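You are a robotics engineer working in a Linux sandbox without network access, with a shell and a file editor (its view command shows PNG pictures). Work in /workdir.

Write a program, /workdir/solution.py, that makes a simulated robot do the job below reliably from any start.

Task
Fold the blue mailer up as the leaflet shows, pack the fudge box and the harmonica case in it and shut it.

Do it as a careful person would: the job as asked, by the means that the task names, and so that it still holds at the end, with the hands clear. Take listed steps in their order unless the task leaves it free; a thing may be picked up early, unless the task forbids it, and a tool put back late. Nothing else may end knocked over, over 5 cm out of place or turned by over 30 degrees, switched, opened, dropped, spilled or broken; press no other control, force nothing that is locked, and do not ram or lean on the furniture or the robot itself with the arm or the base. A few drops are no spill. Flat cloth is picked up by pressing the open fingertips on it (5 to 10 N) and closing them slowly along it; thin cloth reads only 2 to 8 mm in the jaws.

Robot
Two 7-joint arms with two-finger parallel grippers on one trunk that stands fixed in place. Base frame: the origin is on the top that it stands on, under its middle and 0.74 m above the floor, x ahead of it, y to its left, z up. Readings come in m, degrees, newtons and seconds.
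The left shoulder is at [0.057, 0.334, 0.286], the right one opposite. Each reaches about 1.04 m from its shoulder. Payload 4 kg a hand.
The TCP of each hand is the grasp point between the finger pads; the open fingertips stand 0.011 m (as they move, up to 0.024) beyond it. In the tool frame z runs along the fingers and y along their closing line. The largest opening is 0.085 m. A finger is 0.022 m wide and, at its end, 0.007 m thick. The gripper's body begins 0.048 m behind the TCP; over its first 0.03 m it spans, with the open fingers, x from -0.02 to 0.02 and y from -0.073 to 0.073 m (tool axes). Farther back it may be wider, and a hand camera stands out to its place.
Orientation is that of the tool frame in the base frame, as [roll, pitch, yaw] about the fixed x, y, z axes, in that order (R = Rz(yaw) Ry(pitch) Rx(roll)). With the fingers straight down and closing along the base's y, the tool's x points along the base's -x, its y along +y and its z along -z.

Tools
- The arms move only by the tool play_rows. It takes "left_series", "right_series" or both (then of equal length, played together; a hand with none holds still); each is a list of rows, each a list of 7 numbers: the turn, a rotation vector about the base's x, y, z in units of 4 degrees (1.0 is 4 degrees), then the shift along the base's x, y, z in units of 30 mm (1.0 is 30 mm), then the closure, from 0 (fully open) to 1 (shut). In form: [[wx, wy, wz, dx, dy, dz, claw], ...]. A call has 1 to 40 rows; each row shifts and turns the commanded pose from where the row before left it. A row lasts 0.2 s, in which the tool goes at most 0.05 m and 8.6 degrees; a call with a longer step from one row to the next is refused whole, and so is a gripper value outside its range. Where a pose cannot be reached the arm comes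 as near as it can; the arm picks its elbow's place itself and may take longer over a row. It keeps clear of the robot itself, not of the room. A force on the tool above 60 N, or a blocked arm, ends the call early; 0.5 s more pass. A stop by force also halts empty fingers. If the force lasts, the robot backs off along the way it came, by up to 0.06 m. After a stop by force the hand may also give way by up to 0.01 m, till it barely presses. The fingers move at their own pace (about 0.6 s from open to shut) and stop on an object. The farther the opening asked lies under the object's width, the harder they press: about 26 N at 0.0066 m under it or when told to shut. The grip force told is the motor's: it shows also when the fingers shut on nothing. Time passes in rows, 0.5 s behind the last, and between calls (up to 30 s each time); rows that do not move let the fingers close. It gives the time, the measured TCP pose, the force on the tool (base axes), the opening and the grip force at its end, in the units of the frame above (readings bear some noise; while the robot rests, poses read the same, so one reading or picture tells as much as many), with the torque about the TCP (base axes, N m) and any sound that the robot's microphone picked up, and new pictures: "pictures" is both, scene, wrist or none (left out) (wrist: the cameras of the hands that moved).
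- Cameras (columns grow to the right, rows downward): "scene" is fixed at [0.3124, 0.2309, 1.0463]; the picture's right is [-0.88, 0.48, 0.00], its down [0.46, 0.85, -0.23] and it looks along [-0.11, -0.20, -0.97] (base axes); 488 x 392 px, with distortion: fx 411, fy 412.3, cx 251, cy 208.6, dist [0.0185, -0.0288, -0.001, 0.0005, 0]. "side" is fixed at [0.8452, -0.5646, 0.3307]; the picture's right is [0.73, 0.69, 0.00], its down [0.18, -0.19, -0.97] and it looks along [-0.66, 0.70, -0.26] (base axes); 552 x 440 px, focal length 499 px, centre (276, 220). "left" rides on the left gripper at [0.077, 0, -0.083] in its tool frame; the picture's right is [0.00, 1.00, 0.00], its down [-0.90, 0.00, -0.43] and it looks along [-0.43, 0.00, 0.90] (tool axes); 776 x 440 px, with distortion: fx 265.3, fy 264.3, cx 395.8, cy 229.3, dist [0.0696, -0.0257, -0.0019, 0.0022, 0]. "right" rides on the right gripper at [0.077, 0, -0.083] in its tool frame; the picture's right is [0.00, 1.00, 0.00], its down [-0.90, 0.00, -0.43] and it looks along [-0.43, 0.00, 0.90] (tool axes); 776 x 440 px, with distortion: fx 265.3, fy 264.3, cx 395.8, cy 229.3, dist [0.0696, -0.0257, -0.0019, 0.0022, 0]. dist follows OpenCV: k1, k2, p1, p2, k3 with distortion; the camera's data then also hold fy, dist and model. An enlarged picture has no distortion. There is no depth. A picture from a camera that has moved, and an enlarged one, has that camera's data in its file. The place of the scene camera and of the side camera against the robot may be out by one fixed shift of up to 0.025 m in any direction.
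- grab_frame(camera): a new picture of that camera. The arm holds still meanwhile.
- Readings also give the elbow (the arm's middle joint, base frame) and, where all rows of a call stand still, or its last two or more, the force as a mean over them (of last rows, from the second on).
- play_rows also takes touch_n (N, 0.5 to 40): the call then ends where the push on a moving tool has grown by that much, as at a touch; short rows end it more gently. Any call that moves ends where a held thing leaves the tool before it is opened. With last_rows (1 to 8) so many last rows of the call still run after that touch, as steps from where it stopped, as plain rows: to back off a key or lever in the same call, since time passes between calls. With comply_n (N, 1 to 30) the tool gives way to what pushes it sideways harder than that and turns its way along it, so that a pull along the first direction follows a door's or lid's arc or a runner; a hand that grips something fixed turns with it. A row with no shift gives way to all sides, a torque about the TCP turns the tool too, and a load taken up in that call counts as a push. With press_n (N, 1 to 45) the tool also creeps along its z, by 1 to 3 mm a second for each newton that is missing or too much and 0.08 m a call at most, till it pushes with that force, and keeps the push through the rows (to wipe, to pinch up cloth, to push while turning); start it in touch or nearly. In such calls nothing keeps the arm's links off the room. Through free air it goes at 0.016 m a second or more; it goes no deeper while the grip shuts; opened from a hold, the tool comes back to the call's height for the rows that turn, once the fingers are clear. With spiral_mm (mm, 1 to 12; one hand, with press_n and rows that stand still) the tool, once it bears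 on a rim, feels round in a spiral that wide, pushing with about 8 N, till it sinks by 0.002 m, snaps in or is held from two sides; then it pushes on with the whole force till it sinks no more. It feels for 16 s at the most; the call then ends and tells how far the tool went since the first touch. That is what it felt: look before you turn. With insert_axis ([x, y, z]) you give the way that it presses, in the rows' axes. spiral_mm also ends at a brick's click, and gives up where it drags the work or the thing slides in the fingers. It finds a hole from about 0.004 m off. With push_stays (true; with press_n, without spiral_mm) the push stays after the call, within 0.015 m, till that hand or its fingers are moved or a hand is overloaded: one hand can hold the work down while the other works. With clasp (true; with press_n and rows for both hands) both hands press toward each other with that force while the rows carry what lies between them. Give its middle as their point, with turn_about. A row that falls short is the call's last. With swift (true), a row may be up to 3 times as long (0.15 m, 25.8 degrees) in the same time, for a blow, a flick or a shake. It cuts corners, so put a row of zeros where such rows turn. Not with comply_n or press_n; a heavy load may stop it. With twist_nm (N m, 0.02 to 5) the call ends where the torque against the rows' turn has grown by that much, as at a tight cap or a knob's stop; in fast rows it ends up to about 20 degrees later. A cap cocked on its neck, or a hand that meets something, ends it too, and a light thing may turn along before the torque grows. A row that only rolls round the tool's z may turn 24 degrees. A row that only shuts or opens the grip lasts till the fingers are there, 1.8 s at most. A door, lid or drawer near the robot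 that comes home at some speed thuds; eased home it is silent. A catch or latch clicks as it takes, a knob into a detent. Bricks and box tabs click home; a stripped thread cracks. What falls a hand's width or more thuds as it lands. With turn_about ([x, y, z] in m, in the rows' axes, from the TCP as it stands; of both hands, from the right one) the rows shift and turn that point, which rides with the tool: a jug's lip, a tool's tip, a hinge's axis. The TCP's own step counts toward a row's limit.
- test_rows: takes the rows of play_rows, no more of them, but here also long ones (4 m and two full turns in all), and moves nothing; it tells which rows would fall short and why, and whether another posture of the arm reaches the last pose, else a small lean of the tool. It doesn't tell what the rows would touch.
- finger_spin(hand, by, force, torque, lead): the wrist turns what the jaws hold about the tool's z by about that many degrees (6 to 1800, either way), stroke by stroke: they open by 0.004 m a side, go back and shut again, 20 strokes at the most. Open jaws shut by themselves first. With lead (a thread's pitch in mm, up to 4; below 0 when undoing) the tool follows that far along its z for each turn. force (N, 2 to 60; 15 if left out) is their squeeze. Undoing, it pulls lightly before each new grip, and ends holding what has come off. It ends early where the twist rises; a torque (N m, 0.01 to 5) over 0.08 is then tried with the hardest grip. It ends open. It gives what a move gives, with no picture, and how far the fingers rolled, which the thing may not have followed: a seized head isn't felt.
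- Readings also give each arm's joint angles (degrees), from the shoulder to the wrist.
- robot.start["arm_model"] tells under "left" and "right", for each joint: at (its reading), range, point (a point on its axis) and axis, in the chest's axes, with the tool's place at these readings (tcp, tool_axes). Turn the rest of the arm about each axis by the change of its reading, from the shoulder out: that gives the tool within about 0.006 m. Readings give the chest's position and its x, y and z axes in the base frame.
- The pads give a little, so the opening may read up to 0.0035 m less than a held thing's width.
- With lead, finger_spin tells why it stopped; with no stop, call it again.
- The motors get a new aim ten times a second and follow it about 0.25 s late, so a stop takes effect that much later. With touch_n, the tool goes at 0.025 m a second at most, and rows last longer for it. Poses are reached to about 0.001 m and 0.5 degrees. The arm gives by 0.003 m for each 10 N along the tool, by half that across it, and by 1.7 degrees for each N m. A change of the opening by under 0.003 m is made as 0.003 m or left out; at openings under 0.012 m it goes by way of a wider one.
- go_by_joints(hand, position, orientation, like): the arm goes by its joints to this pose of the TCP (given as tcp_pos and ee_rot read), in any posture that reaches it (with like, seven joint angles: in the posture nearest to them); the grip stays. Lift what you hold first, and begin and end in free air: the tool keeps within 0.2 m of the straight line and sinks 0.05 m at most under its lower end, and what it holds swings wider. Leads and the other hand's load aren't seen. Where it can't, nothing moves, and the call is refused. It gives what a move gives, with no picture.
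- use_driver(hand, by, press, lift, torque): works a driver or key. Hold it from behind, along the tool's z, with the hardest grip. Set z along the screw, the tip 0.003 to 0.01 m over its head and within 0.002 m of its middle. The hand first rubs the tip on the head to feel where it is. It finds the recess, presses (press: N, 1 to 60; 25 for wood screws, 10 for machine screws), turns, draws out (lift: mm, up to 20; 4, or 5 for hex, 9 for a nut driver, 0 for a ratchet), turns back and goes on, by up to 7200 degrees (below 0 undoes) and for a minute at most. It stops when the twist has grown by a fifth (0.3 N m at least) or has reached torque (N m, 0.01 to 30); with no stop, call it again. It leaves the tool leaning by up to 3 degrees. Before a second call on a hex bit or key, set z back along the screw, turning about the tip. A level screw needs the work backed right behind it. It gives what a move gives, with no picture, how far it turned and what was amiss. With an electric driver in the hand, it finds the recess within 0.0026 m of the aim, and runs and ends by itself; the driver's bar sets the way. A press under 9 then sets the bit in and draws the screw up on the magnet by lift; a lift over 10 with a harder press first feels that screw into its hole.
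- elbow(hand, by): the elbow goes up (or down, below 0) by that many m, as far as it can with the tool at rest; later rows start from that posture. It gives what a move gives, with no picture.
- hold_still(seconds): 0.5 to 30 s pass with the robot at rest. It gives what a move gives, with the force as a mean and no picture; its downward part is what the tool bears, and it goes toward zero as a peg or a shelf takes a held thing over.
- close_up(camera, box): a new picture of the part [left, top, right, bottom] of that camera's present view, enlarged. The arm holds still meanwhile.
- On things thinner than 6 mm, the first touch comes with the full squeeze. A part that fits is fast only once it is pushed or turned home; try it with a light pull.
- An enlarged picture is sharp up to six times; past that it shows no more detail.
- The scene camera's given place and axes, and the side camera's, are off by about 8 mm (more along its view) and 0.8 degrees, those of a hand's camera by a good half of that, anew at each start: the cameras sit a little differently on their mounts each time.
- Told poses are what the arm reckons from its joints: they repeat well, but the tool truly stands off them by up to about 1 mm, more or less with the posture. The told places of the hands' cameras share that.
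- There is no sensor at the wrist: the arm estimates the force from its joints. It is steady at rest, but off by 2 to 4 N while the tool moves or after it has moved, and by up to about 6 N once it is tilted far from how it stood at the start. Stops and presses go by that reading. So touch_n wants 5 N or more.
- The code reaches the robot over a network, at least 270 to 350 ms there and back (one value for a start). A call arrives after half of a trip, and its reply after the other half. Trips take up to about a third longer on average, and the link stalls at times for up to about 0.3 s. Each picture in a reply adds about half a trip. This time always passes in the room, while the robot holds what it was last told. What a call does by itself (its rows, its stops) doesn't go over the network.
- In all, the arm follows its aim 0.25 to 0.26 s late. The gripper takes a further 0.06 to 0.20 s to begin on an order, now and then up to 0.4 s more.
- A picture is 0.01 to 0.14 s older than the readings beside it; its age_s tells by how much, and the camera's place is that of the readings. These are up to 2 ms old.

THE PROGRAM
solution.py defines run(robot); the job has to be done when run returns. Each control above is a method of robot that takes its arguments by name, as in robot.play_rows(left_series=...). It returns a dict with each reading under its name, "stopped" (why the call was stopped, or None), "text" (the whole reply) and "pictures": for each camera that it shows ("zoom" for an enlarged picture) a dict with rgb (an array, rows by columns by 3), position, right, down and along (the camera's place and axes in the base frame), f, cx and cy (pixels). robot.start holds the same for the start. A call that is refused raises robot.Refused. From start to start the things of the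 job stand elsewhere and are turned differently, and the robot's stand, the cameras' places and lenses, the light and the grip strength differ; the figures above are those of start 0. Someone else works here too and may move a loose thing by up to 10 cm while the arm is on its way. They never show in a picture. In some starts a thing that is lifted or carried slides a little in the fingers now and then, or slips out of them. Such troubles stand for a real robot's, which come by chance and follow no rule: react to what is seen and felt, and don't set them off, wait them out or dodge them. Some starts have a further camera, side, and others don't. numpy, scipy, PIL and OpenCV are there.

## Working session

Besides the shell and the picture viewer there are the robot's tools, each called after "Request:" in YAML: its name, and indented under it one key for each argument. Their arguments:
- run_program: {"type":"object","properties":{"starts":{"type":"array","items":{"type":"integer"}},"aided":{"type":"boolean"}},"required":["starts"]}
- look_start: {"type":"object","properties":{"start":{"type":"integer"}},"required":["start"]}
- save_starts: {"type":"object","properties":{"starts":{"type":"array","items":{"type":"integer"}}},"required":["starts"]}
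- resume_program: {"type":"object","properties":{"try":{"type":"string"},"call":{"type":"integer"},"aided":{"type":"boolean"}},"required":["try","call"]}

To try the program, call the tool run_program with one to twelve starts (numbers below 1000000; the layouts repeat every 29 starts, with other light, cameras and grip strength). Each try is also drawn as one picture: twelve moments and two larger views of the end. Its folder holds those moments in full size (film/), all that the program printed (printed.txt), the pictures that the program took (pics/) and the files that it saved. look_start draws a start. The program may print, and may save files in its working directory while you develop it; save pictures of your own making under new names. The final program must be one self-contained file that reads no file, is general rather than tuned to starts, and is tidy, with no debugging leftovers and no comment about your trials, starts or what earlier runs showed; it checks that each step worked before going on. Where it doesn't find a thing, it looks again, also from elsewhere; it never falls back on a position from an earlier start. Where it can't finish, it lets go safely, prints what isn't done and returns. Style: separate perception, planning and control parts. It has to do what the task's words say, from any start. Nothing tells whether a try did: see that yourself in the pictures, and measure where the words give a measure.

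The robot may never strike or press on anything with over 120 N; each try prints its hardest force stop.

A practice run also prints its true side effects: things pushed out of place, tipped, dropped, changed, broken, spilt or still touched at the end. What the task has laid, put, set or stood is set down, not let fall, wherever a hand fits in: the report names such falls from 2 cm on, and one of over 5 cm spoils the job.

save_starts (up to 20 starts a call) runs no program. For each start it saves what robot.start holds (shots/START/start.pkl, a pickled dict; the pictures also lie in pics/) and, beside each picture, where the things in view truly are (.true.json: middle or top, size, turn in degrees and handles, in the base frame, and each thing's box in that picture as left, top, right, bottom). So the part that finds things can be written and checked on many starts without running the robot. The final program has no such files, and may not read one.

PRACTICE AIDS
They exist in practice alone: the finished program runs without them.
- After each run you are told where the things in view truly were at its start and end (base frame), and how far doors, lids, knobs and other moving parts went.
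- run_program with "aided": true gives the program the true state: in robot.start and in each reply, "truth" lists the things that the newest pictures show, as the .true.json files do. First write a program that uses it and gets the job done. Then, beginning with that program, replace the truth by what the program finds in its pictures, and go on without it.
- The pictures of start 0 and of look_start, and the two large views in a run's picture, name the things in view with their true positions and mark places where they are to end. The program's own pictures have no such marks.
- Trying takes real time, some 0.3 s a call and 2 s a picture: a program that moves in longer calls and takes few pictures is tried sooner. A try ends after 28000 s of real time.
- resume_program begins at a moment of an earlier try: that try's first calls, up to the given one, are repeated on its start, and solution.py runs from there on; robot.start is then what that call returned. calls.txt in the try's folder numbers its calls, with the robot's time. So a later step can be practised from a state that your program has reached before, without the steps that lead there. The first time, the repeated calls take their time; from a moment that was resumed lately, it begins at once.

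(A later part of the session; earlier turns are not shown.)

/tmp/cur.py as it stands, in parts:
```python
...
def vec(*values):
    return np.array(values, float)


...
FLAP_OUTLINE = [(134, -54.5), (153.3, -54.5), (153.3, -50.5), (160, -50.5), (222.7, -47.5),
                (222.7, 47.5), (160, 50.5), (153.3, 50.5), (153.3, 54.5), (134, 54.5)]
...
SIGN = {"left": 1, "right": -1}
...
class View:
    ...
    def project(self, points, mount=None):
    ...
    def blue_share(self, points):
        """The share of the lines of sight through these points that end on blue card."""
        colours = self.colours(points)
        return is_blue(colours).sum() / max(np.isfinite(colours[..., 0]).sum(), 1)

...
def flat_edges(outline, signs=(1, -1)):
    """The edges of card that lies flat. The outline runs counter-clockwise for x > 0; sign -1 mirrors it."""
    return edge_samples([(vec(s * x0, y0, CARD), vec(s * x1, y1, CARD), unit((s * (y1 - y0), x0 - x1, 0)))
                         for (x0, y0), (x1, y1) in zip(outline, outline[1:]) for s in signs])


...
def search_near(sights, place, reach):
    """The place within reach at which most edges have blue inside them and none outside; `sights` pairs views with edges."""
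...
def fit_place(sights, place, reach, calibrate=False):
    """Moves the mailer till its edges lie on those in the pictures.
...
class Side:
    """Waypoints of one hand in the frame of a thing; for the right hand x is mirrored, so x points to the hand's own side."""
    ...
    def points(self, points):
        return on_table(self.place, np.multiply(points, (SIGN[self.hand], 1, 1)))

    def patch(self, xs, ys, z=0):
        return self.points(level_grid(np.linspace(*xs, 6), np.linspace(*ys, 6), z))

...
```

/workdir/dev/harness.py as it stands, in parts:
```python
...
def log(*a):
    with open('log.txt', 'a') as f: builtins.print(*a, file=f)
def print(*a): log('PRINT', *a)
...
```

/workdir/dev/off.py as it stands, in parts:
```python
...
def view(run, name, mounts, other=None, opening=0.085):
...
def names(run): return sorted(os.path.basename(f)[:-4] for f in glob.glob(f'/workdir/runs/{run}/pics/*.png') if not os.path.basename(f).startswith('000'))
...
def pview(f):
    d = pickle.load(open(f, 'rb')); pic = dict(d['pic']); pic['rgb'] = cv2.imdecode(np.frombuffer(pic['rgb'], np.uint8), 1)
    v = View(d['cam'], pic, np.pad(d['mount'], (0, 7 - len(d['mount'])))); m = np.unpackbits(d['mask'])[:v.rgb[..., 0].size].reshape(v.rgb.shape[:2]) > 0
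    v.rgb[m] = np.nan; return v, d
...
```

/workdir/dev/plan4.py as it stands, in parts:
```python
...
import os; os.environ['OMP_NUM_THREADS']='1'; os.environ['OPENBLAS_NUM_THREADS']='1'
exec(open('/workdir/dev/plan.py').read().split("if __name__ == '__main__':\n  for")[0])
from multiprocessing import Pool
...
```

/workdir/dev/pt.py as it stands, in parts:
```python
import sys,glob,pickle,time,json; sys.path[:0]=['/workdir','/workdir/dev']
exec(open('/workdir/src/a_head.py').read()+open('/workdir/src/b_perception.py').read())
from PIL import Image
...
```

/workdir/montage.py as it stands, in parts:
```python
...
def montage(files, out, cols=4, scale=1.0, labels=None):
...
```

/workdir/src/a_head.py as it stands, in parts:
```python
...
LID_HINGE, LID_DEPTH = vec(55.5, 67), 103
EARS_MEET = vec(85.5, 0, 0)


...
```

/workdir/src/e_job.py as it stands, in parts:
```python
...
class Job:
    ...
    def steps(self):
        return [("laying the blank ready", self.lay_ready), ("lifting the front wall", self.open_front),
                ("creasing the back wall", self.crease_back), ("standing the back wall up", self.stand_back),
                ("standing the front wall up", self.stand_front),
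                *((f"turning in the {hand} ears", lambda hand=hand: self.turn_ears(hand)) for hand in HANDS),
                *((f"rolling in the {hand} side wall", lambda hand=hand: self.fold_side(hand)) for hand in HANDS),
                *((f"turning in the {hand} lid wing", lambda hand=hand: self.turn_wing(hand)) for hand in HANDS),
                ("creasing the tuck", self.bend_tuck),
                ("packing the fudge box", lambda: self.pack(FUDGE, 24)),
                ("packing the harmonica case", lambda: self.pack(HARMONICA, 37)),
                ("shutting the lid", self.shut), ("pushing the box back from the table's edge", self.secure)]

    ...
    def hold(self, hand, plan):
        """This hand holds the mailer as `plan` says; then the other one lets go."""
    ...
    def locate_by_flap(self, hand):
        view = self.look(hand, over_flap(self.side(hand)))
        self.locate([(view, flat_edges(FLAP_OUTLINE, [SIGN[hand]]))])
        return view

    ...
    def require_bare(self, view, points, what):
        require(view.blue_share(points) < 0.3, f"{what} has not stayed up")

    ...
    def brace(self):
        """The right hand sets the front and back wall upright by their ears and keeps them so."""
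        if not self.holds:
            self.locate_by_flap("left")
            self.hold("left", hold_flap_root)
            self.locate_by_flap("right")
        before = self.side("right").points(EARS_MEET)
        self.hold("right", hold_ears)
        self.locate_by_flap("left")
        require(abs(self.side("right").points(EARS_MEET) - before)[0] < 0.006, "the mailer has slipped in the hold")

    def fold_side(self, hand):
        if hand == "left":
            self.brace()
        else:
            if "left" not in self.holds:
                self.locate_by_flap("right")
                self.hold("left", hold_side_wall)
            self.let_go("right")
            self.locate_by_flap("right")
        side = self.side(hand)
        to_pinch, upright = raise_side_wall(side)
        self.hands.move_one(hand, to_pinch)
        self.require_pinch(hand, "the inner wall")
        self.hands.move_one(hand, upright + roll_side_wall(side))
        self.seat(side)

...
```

```bash
cd /workdir && cat > /tmp/t.py <<'E'
import sys; sys.path.insert(0,'/workdir/dev')
from off import *
run='081_start412'; N=names(run)
m={'left':np.array([-1.2, .7, 7, -2.9, 2.1, 2.8, 600]) / 1000}
place=vec(.27,.01,90); ims=[]
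for n in '121_left 143_left 155_left 165_left 177_left 187_left'.split():
    v=view(run,n,m); h=v.camera; e=flat_edges(FLAP_OUTLINE,[SIGN[h]])
    rough=search_near([(v,e)],place,.024); place,share=fit_place([(v,e)],rough,.006); s=Side(place,'left')
    im=np.clip(np.asarray(v.picture['rgb'])*1.5,0,255).astype(np.uint8); im[np.isnan(v.rgb[...,0])]//=2; im[np.isnan(v.rgb[...,0])]+=np.uint8([80,0,0])
    im=cv2.resize(im[190:400,220:480],None,fx=1.6,fy=1.6)
    for c,p in (((255,255,0),s.patch((92,116),(78,82),143)),((0,255,0),s.patch((45,75),(-66,-63),60)),((255,0,255),s.patch((112,126),(70,74),120))):
        for u in v.project(p).reshape(-1,2): cv2.circle(im,tuple(np.round((u-(220,190)+.5)*1.6).astype(int).tolist()),1,c,-1)
    ims.append(Image.fromarray(im))
montage(ims,'v/a.png',3)
E
python3 /tmp/t.py
```

```text
(no output)
```

View /workdir/v/a.png

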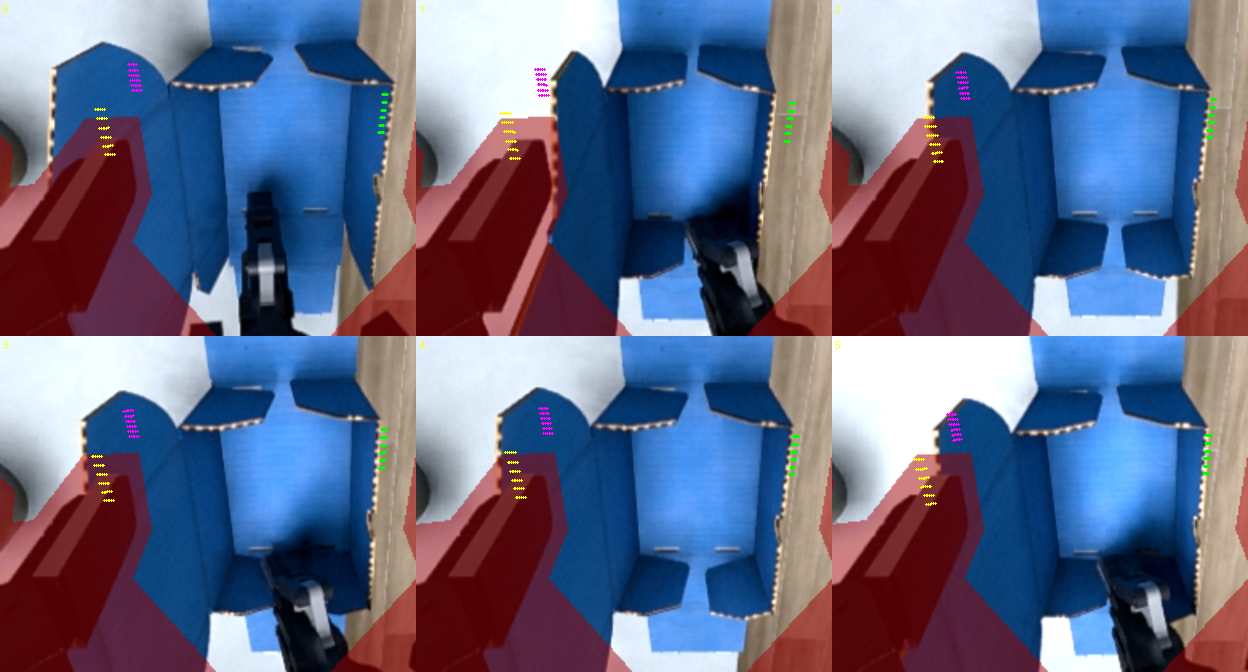

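```bash
cd /workdir && cat > /tmp/t.py <<'E'
import sys; sys.path.insert(0,'/workdir/dev')
from off import *
def chk(v,place):
    s=Side(place,'left'); return [round(float(v.blue_share(p)),2) for p in (s.patch((112,124),(73,77),120), s.patch((45,75),(-65,-62),60))]
run='081_start412'; N=names(run)
m={'left':np.array([-1.2, .7, 7, -2.9, 2.1, 2.8, 600]) / 1000}
place=vec(.27,.01,90)
for n in '112_left 121_left 143_left 155_left 165_left 177_left 187_left'.split():
    v=view(run,n,m); h=v.camera; e=flat_edges(FLAP_OUTLINE,[SIGN[h]])
    rough=search_near([(v,e)],place,.024); place,share=fit_place([(v,e)],rough,.006); print(n,chk(v,place))
out=[]
for r in sorted(glob.glob('runs/0[5-8]*/log.txt')):
    L=open(r).read(); i=L.find('== 7 rolling in the left')
    if i<0: continue
    k=re.search(r'view(\d+) left',L[i:])
    if not k: continue
    try: v,d=pview(r.replace('log.txt',f'view{int(k.group(1)):03d}.pkl'))
    except Exception as e: continue
    if d['place'] is None or 'back wall' not in d['truth']: continue
    e=flat_edges(FLAP_OUTLINE,[1]); place,share=fit_place([(v,e)],search_near([(v,e)],d['place'],.024),.006)
    out.append(f"{r[5:-8].replace('start','')} {d['truth']['back wall']['now']:.0f}/{d['truth']['front wall']['now']:.0f} {chk(v,place)}")
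print(len(out)); print('; '.join(o for o in out if '[0.0, 0.0]' not in o))
E
python3 /tmp/t.py
python3 - <<'E'
p='/workdir/src/e_job.py'; s=open(p).read()
old=s[s.index('        before = self.side("right").points(EARS_MEET)'):s.index('    def fold_side')]
new='''        self.hold("right", hold_ears)
        view, side = self.locate_by_flap("left"), self.side("left")
        self.require_bare(view, side.patch((112, 124), (73, 77), 120), "the back wall")
        self.require_bare(view, side.patch((45, 75), (-65, -62), 60), "the front wall")

'''
open(p,'w').write(s.replace(old,new))
p='/workdir/src/a_head.py'; s=open(p).read(); open(p,'w').write(s.replace('EARS_MEET = vec(85.5, 0, 0)\n',''))
E
grep -n EARS_MEET src/*.py
```

```text
112_left [1.0, 0.0]
121_left [1.0, 1.0]
143_left [0.0, 0.0]
155_left [1.0, 0.0]
165_left [1.0, 0.0]
177_left [1.0, 0.0]
187_left [0.72, 0.0]
55
```

```bash
cd /workdir; ls; wc -l src/*; cat src/a_head.py
```

```text
__pycache__
build.sh
dev
exp.sh
join.py
last.sh
lg.sh
mk.sh
montage.py
old
pics
real.sh
rep
runs
see.sh
shots
solution.py
src
start0
v
  185 src/a_head.py
  291 src/b_perception.py
  521 src/c_planning.py
   93 src/d_control.py
  436 src/e_job.py
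 1526 total
"""Folds the blue mailer, packs the fudge box and the harmonica case in it and shuts it.

Perception fits the known shapes of the blank, the box and the items to the hand cameras' pictures.
Planning turns their places into waypoints, control plays those, and the job strings the steps together.
One hand always holds the mailer while the other one folds; each crease is bent too far, as the card springs back.

Places on the table are (x, y, yaw) in m and degrees. Points of the mailer are in mm in its own frame:
x along the front wall, y from the middle of the base toward the lid, z up.
"""
import itertools
import re
from collections import namedtuple

import cv2
import numpy as np
from scipy.optimize import least_squares
from scipy.spatial.distance import cdist
from scipy.spatial.transform import Rotation

MM = 0.001


class Trouble(Exception):
    """A step did not work."""


def require(condition, complaint):
    if not condition:
        raise Trouble(complaint)


def vec(*values):
    return np.array(values, float)


def unit(v):
    return np.asarray(v, float) / np.linalg.norm(v)


def sin(degrees):
    return np.sin(np.radians(degrees))


def cos(degrees):
    return np.cos(np.radians(degrees))


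def wrap(degrees):
    return (degrees + 180) % 360 - 180


def bearing(v):
    return np.degrees(np.arctan2(v[1], v[0]))


def compass(degrees):
    return vec(cos(degrees), sin(degrees), 0)


def turn(axis, degrees):
    return Rotation.from_rotvec(unit(axis) * np.radians(degrees)).as_matrix()


def level_grid(xs, ys, z):
    x, y = np.meshgrid(xs, ys, indexing="ij")
    return np.stack([x, y, np.full(x.shape, z)], -1).astype(float)


FRONT, BACK, OUT, IN, UP = vec(0, -1, 0), vec(0, 1, 0), vec(1, 0, 0), vec(-1, 0, 0), vec(0, 0, 1)


def on_table(place, points):
    """Points of a thing (mm, its own frame) in the base frame."""
    return np.asarray(points, float) @ turn(UP, place[2]).T * MM + vec(place[0], place[1], 0)


def is_near(place, other, distance, angle):
    return np.hypot(*(place[:2] - other[:2])) <= distance and abs(wrap(place[2] - other[2])) <= angle


def aligned(place, other):
    """The place of a thing that looks the same after half a turn, with the yaw that is nearest to the other's."""
    return vec(*place[:2], other[2] + wrap(2 * (place[2] - other[2])) / 2)


# ================================================================================================ the things
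# Sizes in mm. `colour` weighs red, green and blue so that the item's top stands out from all around it;
# `hue` is the range by which that top is warmer in colour than the table, where it does not glare.
Item = namedtuple("Item", "name length width height colour hue")
FUDGE = Item("fudge box", 115, 50, 21, (2, 1, -2), (-0.15, 0.38))
HARMONICA = Item("harmonica case", 110, 36, 21, (1, -1, 0), (0.38, 5))
ITEMS = (FUDGE, HARMONICA)

CARD = 3.0
FRONT_OUTLINE = [(11, -118.5), (85, -118.5), (85, -116), (110, -114), (134, -101), (134, -62), (129, -57)]
FLAP_OUTLINE = [(134, -54.5), (153.3, -54.5), (153.3, -50.5), (160, -50.5), (222.7, -47.5),
                (222.7, 47.5), (160, 50.5), (153.3, 50.5), (153.3, 54.5), (134, 54.5)]
BACK_OUTLINE = [(129, 57), (134, 62), (134, 101), (110, 114), (85, 116), (86, 123), (100, 131), (114, 141), (124, 153),
                (132, 167), (132, 197), (77, 215), (77, 222.5), (71, 222.5), (71, 262), (66, 274), (54, 280), (0, 280)]
HALF_BLANK = FRONT_OUTLINE + FLAP_OUTLINE + BACK_OUTLINE
BLANK = np.array([(x, y, CARD) for x, y in HALF_BLANK] + [(-x, y, CARD) for x, y in HALF_BLANK[::-1]])
BOX = vec((-88.5, -55.4, 0), (88.5, 55.4, 66.5))    # opposite corners of the folded box
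LID_HINGE, LID_DEPTH = vec(55.5, 67), 103


# ================================================================================================ the robot
HANDS = ("left", "right")
OTHER = {"left": "right", "right": "left"}
SIGN = {"left": 1, "right": -1}
SHOULDER = {"left": vec(0.057, 0.334, 0.286), "right": vec(0.057, -0.334, 0.286)}
UPPER_ARM, FOREARM = 0.421, 0.314
LEAST_SPAN, MOST_SPAN = 0.252, 0.715    # from shoulder to wrist
MAX_OPENING = 0.085
STIFFNESS = 3200.0      # N/m along the tool


def tip_reach(opening):
    """How far the fingertips stand beyond the TCP at this opening."""
    return -0.033 + np.sqrt(0.0575 ** 2 - (opening / 2 - 0.0055) ** 2)


def rod(start, end, radius):
    """A rod as a row of balls (x, y, z, radius)."""
    count = int(np.linalg.norm(np.subtract(end, start)) / radius * 1.5) + 2
    return np.column_stack([np.linspace(start, end, count), np.full(count, radius)])


# The arms' columns, and the post of the scene camera between them.
STAND = np.vstack([rod(SHOULDER[hand] * (1, 1, 0), SHOULDER[hand], 0.048) for hand in HANDS]
                  + [rod((0, 0, 0.03), (0, 0, 0.05), 0.05), rod((0, 0, 0.05), (-0.13, 0, 0.7), 0.028)])


class Pose:
    """A waypoint of one hand: TCP, tool axes, opening, the speed (m/s) on the way to it and a pause (s) at it."""

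    def __init__(self, p, axes, opening, speed=0.2, pause=0.0):
        self.p, self.axes, self.opening, self.speed, self.pause = np.asarray(p, float), axes, opening, speed, pause

    def shifted(self, by=0.0, **changes):
        return Pose(**{"p": self.p + by, "axes": self.axes, "opening": self.opening, "speed": self.speed, **changes})

    def at_height(self, z, **changes):
        """The same pose with the lowest corner of the fingertips at height z."""
        along_x, along_y, along_z = self.axes[2]
        lowest = self.p[2] + along_z * tip_reach(self.opening) - abs(along_x) * 0.011 - abs(along_y) * (self.opening / 2 + 0.007)
        return self.shifted(UP * (z - lowest), **changes)

    def wrist(self):
        return self.p - 0.29 * self.axes[:, 2]

    def within_reach(self, hand):
        """The same pose; if the elbow cannot bend that far, leaned away from the shoulder about the fingertips."""
        span = self.wrist() - SHOULDER[hand]
        lack, axis = max(LEAST_SPAN - np.linalg.norm(span), 0), np.cross(unit(span), self.axes[:, 2])
        lean = Rotation.from_rotvec(axis * lack / 0.31 / max(axis @ axis, 0.25)).as_matrix()
        tips = self.axes[:, 2] * tip_reach(self.opening)
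        return self.shifted(tips - lean @ tips, axes=lean @ self.axes, pause=self.pause)

    def elbow(self, hand):
        """Where the elbow is when it points up."""
        span = self.wrist() - SHOULDER[hand]
        length, along = np.linalg.norm(span), unit(span)
        part = min((UPPER_ARM ** 2 - FOREARM ** 2 + length ** 2) / (2 * length), UPPER_ARM)
        return SHOULDER[hand] + along * part + unit(UP - along * along[2]) * np.sqrt(UPPER_ARM ** 2 - part ** 2)

    def roll(self, hand):
        """Where the hand's camera points, seen from the shoulder. The last joint ends near 180 degrees."""
        return wrap(bearing(self.axes[:, 0]) - bearing(self.wrist() - SHOULDER[hand]))

    def balls(self):
        """The room that the hand and its wrist take."""
        half, tip = self.opening / 2, tip_reach(self.opening)
        half_hand = [(0, half + 0.004, tip - 0.01, 0.012), (0, half + 0.006, tip - 0.03, 0.014), (0, half + 0.02, -0.035, 0.017),
                     (0, 0.055, -0.08, 0.018), (0.05, 0.025, -0.165, 0.028)]
        balls = np.vstack([half_hand, np.multiply(half_hand, (1, -1, 1, 1)), (0.08, 0, -0.095, 0.025), (0, 0, -0.075, 0.035),
                           rod((0, 0, -0.12), (0, 0, -0.29), 0.048)])
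        return np.column_stack([self.p + balls[:, :3] @ self.axes.T, balls[:, 3]])

    def fingers(self):
        """The corners of the solids that hide part of this hand's own picture."""
        half, tip = self.opening / 2, tip_reach(self.opening)
        pad = itertools.product((-0.014, 0.014), (half - 0.003, half + 0.012), (tip + 0.003, tip - 0.04))
        links = [(x, y, z) for x in (-0.023, 0.023)
                 for y, z in ((half - 0.003, tip - 0.033), (half + 0.036, tip - 0.04), (0.076, -0.06), (0, -0.06))]
        return [self.p + (solid * vec(1, sign, 1)) @ self.axes.T for solid in (np.array(list(pad)), np.array(links)) for sign in (1, -1)]
```

```bash
cd /workdir; cat src/b_perception.py
```

```text
# ================================================================================================ perception
# How far a camera may be off: its shift (m), its turn (rad) and how far blue bleeds over an edge (px).
MOUNT_SPREAD = vec(0.003, 0.003, 0.008, 0.006, 0.006, 0.006, 1.0)
FAINT, PLAIN = 0.14, 0.25    # how much an item stands out where it is just to be seen, and where there is no doubt
Sight = namedtuple("Sight", "place contrast")
UNSEEN = Sight(None, 0)
BALL = np.array([unit(v) for v in itertools.product((-1, 0, 1), repeat=3) if any(v)])


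def true_shadows(rgb):
    """Undoes the toe of the cameras' tone curve, which makes dark things look more colourful than they are."""
    light = np.where(rgb > 10, ((rgb + 14) / 269) ** 2.4, rgb / 3295)
    toe = np.minimum(light.min(-1, keepdims=True), 0.04)
    return 255 * (light + np.sqrt(toe / 6.25) - toe) ** (1 / 2.2)


def is_blue(rgb):
    red, green, blue = np.moveaxis(rgb + 2, -1, 0)
    return (blue > 1.27 * red) & (blue > 1.1 * green) & (blue > 22)


def warmth(rgb):
    return np.log((rgb[..., 0] + 5) / (rgb[..., 2] + 5))


class View:
    """One picture with its camera's model, and with its colours set so that the table is grey.
    `mount` corrects the told place of the camera. Where the `hidden` solids stand in the picture, it reads NaN."""

    def __init__(self, camera, picture, mount, hidden=()):
        self.camera, self.picture, self.mount = camera, picture, mount
        self.position = np.array(picture["position"], float)
        self.axes = np.array([picture["right"], picture["down"], picture["along"]], float)
        self.rgb = true_shadows(cv2.GaussianBlur(np.asarray(picture["rgb"], np.float32), (0, 0), 0.6))
        self.rgb[self.cover(hidden)] = np.nan
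        table = self.colours(level_grid(np.arange(0, 0.3, 0.005), np.arange(-0.46, 0.55, 0.005), 0.0))
        table = table[np.isfinite(table[..., 0]) & ~is_blue(table)] + 1
        if len(table) > 50:
            self.rgb /= np.median(table / table[:, 1:2], axis=0)

    def project(self, points, mount=None):
        mount = self.mount if mount is None else mount
        local = (points - self.position) @ self.axes.T @ Rotation.from_rotvec(mount[3:6]).as_matrix() + mount[:3]
        depth = np.maximum(local[..., 2], 1e-3)
        x, y = local[..., 0] / depth, local[..., 1] / depth
        k1, k2, p1, p2, k3 = self.picture.get("dist", (0, 0, 0, 0, 0))
        square = np.minimum(x * x + y * y, 3.2)
        gain = 1 + k1 * square + k2 * square ** 2 + k3 * square ** 3
        near_x, near_y = np.clip(x, -2, 2), np.clip(y, -2, 2)
        x = x * gain + 2 * p1 * near_x * near_y + p2 * (square + 2 * near_x ** 2)
        y = y * gain + 2 * p2 * near_x * near_y + p1 * (square + 2 * near_y ** 2)
        f = vec(self.picture["f"], self.picture.get("fy", self.picture["f"]))
        return np.stack([x, y], -1) * f + (self.picture["cx"], self.picture["cy"])

    def cover(self, solids):
        """Which pixels the convex solids (arrays of corners) cover."""
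        mask = np.zeros(self.rgb.shape[:2], np.uint8)
        for corners in solids:
            if np.min((corners - self.position) @ self.axes[2]) > 0.01:
                cv2.fillConvexPoly(mask, cv2.convexHull(np.round(self.project(corners)).astype(np.int32)), 1)
        return mask > 0

    def pixels(self, uv):
        """Colours at a two-dimensional array of picture points; NaN where nothing is seen."""
        uv = np.clip(uv, -10, 1e4).astype(np.float32)
        return cv2.remap(self.rgb, uv[..., 0], uv[..., 1], cv2.INTER_LINEAR, borderValue=(np.nan,) * 3)

    def colours(self, points):
        return self.pixels(self.project(points))

    def blue_share(self, points):
        """The share of the lines of sight through these points that end on blue card."""
        colours = self.colours(points)
        return is_blue(colours).sum() / max(np.isfinite(colours[..., 0]).sum(), 1)

    def blue_edges(self, edges, reach):
        """Looks across each expected edge (point, direction, outward direction) for where the blue ends.
        Returns which were found, the picture points and the edges' normals there."""
        points, tangents, outward = edges
        uv = self.project(points)
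        along = self.project(points + tangents * MM) - uv
        across = self.project(points + outward * MM) - uv
        normals = np.stack([along[:, 1], -along[:, 0]], -1) / (np.linalg.norm(along, axis=1, keepdims=True) + 1e-9)
        normals *= np.sign(np.sum(normals * across, 1, keepdims=True))
        limit = 1.5 + reach * self.picture["f"] / np.linalg.norm(points - self.position, axis=1)
        span = int(min(limit.max(), 90)) + 5
        offsets = np.arange(-span, span + 1)
        colours = self.pixels(uv[:, None] + offsets[:, None] * normals[:, None])
        blue, level = is_blue(colours), np.maximum(colours[..., 2] - colours[..., 0], 0)
        fall = level[:, 2:-4] - level[:, 4:-2]
        fits = blue[:, :-6] & ~blue[:, 6:] & np.isfinite(level[:, 6:] + fall) & (np.abs(offsets[3:-3]) <= limit[:, None])
        score = np.where(fits, fall, 0)
        best = np.clip(score.argmax(1), 1, score.shape[1] - 2)
        before, peak, after = (np.nan_to_num(fall[np.arange(len(uv)), best + k]) for k in (-1, 0, 1))
        shift = np.clip(0.5 * (after - before) / np.maximum(2 * peak - before - after, 1e-3), -0.5, 0.5)
        return score.max(1) > 6, uv + (offsets[3:-3][best] + shift)[:, None] * normals, normals


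def edge_samples(lines, spacing=5.0):
    """Points along straight edges (start, end, outward direction; mm), with each edge's two directions."""
    rows = []
    for start, end, outward in lines:
        length = np.linalg.norm(end - start)
        for distance in np.arange(3 + (length - 6) % spacing / 2, length - 2.99, spacing):
            rows.append((start + (end - start) * distance / length, (end - start) / length, outward))
    return np.moveaxis(np.array(rows), 1, 0)


def flat_edges(outline, signs=(1, -1)):
    """The edges of card that lies flat. The outline runs counter-clockwise for x > 0; sign -1 mirrors it."""
    return edge_samples([(vec(s * x0, y0, CARD), vec(s * x1, y1, CARD), unit((s * (y1 - y0), x0 - x1, 0)))
                         for (x0, y0), (x1, y1) in zip(outline, outline[1:]) for s in signs])


def box_edges(view, place):
    """The edges of the folded box at which its blue ends for a camera that looks at it from the front.
    Shadow takes a little off the walls' feet, and the pale cut edge a little off the front wall's rim."""
    (_, front, _), (side, back, top) = BOX
    eye = (view.position - vec(place[0], place[1], 0)) @ turn(UP, place[2]) / MM
    lines = [(vec(-side, y, z), vec(side, y, z), outward) for y, z, outward in ((front + 3, 0, FRONT), (front, top - 5.7, UP))]
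    for sign in (1, -1):
        x, z = (side - 2, 0) if sign * eye[0] > side else (side + 1.7, top)
        lines.append((vec(sign * x, front, z), vec(sign * x, back, z), sign * OUT))
    return edge_samples(lines, 4)


def search_near(sights, place, reach):
    """The place within reach at which most edges have blue inside them and none outside; `sights` pairs views with edges."""
    shifts = level_grid(*[np.arange(-reach, reach + MM, 0.004)] * 2, 0).reshape(-1, 1, 3)
    best = (-1, place)
    for yaw in place[2] + 3 * np.arange(-int(reach / 0.008), int(reach / 0.008) + 1):
        score = 0
        for view, (points, _, outward) in sights:
            inside, outside = (view.colours(on_table((*place[:2], yaw), (points + gap * outward)[::2]) + shifts) for gap in (-4, 4))
            score = score + (is_blue(inside) & ~is_blue(outside) & np.isfinite(outside[..., 0])).sum(1)
        if score.max() > best[0]:
            best = (score.max(), vec(*place[:2], yaw) + shifts[score.argmax(), 0])
    return best[1]


def fit_place(sights, place, reach, calibrate=False):
    """Moves the mailer till its edges lie on those in the pictures.
    With `calibrate` the cameras' mounts are fitted too. Returns the place and the share of the edges that agree."""
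    mounts = {view.camera: view.mount for view, _ in sights} if calibrate else {}
    state = np.concatenate([place, *mounts.values()])
    prior = np.concatenate([place, np.zeros(len(state) - 3)])
    spread = np.concatenate([vec(0.05, 0.05, 20)] + [MOUNT_SPREAD] * len(mounts))

    def placed(edges, place):
        return on_table(place, edges[0]), *(edges[1:] @ turn(UP, place[2]).T)

    def misfits(state, found):
        tried, parts = dict(zip(mounts, state[3:].reshape(-1, len(MOUNT_SPREAD)))), []
        for (view, edges), (seen, uv, normals) in zip(sights, found):
            mount = tried.get(view.camera, view.mount)
            parts.append(np.sum((view.project(on_table(state, edges[0][seen]), mount) - uv[seen]) * normals[seen], 1) + mount[6])
        return np.concatenate(parts)

    for reach in np.geomspace(reach, 0.002, 5):
        found = [view.blue_edges(placed(edges, state), reach) for view, edges in sights]
        if sum(seen.sum() for seen, _, _ in found) < 12:
            return state[:3], 0.0
        state = least_squares(lambda s: np.concatenate([misfits(s, found), (s - prior) / spread]), state,
                              loss="cauchy", f_scale=max(0.7, 200 * reach), x_scale=spread).x
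        for mount, fitted in zip(mounts.values(), state[3:].reshape(-1, len(MOUNT_SPREAD))):
            mount[:] = fitted
    in_view = sum(np.isfinite(view.colours(on_table(state, edges[:1]))[..., 0]).sum() for view, edges in sights)
    return state[:3], float(np.sum(np.abs(misfits(state, found)) < 1.5) / max(in_view, 30))


def search_blank(views, step=0.005):
    """The rough place of the flat blank: where its shape covers most blue and has least blue around it."""
    xs, ys = np.arange(-0.25, 0.7, step), np.arange(-0.7, 0.7, step)
    colours = np.array([view.colours(level_grid(xs, ys, CARD * MM)) for view in views])
    evidence = np.where(is_blue(colours).any(0), 1.0, np.where(np.isfinite(colours[..., 0]).any(0), -0.6, 0))
    half = int(0.31 / step)
    evidence = np.pad(evidence.astype(np.float32), half)
    best = (-np.inf, None)
    for yaw in range(-180, 180, 3):
        corners = np.round((on_table((0, 0, yaw), BLANK)[:, 1::-1] / step + half) * 8).astype(np.int32)
        inside = cv2.fillPoly(np.zeros((2 * half + 1,) * 2, np.float32), [corners], 1, shift=3)
        score = cv2.matchTemplate(evidence, 2 * inside - cv2.dilate(inside, np.ones((7, 7))), cv2.TM_CCORR)
        i, j = np.unravel_index(score.argmax(), score.shape)
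        if score[i, j] > best[0]:
            best = (score[i, j], vec(xs[i], ys[j], yaw))
    return best[1]


def table_edge(views):
    """How far ahead the table ends: where its hue gives way to that of the floor."""
    xs = np.arange(0.12, 0.6, 0.001)
    colours = np.concatenate([view.colours(level_grid(xs, np.arange(-0.4, 0.4, 0.004), 0.0)) for view in views], axis=1)
    colours[is_blue(colours)] = np.nan
    hue = np.ma.median(np.ma.masked_invalid(warmth(colours)), axis=1).filled(np.nan)
    rise = np.nan_to_num(hue[8:] - hue[:-8])
    first = np.flatnonzero(rise > 0.15)
    if not len(first):
        return xs[-1]
    near = slice(first[0], first[0] + 12)
    return float(np.average(xs[4:-4][near], weights=np.maximum(rise[near], 0)))


def search_top(view, item, centre, reach, yaws, step, flank=(0, 0, 0)):
    """The best rectangle of the item's size and colour at its height, within `reach` (x, y) of the centre.
    The item's own sides show beside it as far as `flank`. Returns its place and how much it stands out."""
    length, width = round(item.length * MM / step), round(item.width * MM / step)
    band, count = max(2, round(0.003 / step)), int(np.hypot(*reach) / step)
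    margin = band + round(np.linalg.norm(flank) / step)
    us = (np.arange(-count - margin, count + margin + length) - (length - 1) / 2) * step
    vs = (np.arange(-count - margin, count + margin + width) - (width - 1) / 2) * step
    shifts = level_grid(*[np.arange(-count, count + 1) * step] * 2, 0.0)
    best = (vec(*centre, 0), -np.inf)
    for yaw in yaws:
        axes = turn(UP, yaw)
        colours = view.colours(level_grid(us, vs, 0.0) @ axes.T + vec(*centre, item.height * MM))
        seen, warm = np.isfinite(colours[..., 0]), warmth(colours)
        in_hue = (warm > np.where(colours[..., 0] > 240, 0.02, 0.07)) & (warm < item.hue[1])
        layers = (colours @ vec(*item.colour), colours.mean(-1), in_hue, seen)
        sums = [cv2.integral(np.where(seen, layer, 0).astype(float)) for layer in layers]

        def means(u, v, long, wide):
            u0, u1, v0, v1 = (slice(margin + k, margin + k + 2 * count + 1) for k in (u, u + long, v, v + wide))
            *totals, area = (s[u1, v1] - s[u0, v1] - s[u1, v0] + s[u0, v0] for s in sums)
            return np.where(area > 0.4 * long * wide, totals / np.maximum(area, 1), np.nan)

        def borders(gap, du=0, dv=0):
            return np.array([means(min(du, 0) - gap, 0, band, width)[0], means(max(du, 0) + gap + length - band, 0, band, width)[0],
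                             means(0, min(dv, 0) - gap, length, band)[0], means(0, max(dv, 0) + gap + width - band, length, band)[0]])

        tint, light, alike = means(0, 0, length, width)
        du, dv, _ = np.round(flank @ axes / step).astype(int)
        steps = ((borders(0) + tint) / 2 - (borders(band) + borders(band, du, dv)) / 2) / (light + 25)
        steps[:2] = np.where(np.isnan(steps[:2]), 0.85 * np.minimum(steps[1::-1], steps[2:].min(0)), steps[:2])    # one end may be hidden
        steps = np.nan_to_num(steps, nan=-1.0)
        offsets = (shifts @ axes.T)[..., :2]
        allowed = (alike > 0.6) & np.all(np.abs(offsets) <= reach, -1)
        score = np.where(allowed, (steps.min(0) + 0.5 * np.minimum(steps, 0.6).mean(0)) / 1.5, -1)
        i, j = np.unravel_index(score.argmax(), score.shape)
        if score[i, j] > best[1]:
            best = (vec(*(centre + offsets[i, j]), yaw), score[i, j])
    return best


def match_item(view, item, centre, reach):
    """The place at which the item most likely lies flat on the table, and how much it stands out there."""
    rough, _ = search_top(view, item, centre, reach, range(0, 180, 6), 0.003)
    flank = (view.position - rough) * (1, 1, 0) * item.height * MM / view.position[2]
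    return Sight(*search_top(view, item, rough[:2], (0.012, 0.012), rough[2] + np.arange(-8, 8.1, 1), 0.001, flank))


def plainer(sight, other):
    return other if other.contrast > sight.contrast else sight


def share_inside(view, item, place):
    """How much of the item's top is seen through the opening of the box."""
    step = 2
    colours = view.colours(on_table(place, level_grid(np.arange(-72, 73, step), np.arange(-46, 47, step), BOX[1, 2])))
    least, most = item.hue
    return np.sum((warmth(colours) > least) & (warmth(colours) < most)) * step ** 2 / (0.75 * item.length * item.width)


def stray_blue(view, place):
    """How much blue card is seen around the folded box, as a share of the box's own area in the picture."""
    def cover(margin):
        return view.cover([on_table(place, list(itertools.product(*(BOX + margin * vec((-1, -1, 0), (1, 1, 1))).T)))])

    return (is_blue(view.rgb) & cover(50) & ~cover(6)).sum() / max(cover(0).sum(), 1)


class Eyes:
    """Takes pictures and marks the robot's own parts in them."""

    def __init__(self, robot, hands):
        self.robot, self.hands = robot, hands
        self.mounts = {camera: np.zeros_like(MOUNT_SPREAD) for camera in HANDS + ("scene",)}

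    def view(self, camera):
        picture = self.robot.grab_frame(camera=camera)["pictures"][camera]
        balls, hidden = [STAND], []
        for hand in HANDS:
            pose, elbow = self.hands.measured(hand), self.hands.elbow(hand)
            balls += [rod(SHOULDER[hand], elbow, 0.05), rod(elbow, pose.wrist(), 0.05)]
            if hand == camera:
                hidden += pose.fingers()
            else:
                balls.append(pose.balls() + vec(0, 0, 0, 0.005))
        hidden += [ball[:3] + BALL * ball[3] for ball in np.vstack(balls)]
        return View(camera, picture, self.mounts[camera], hidden)
```

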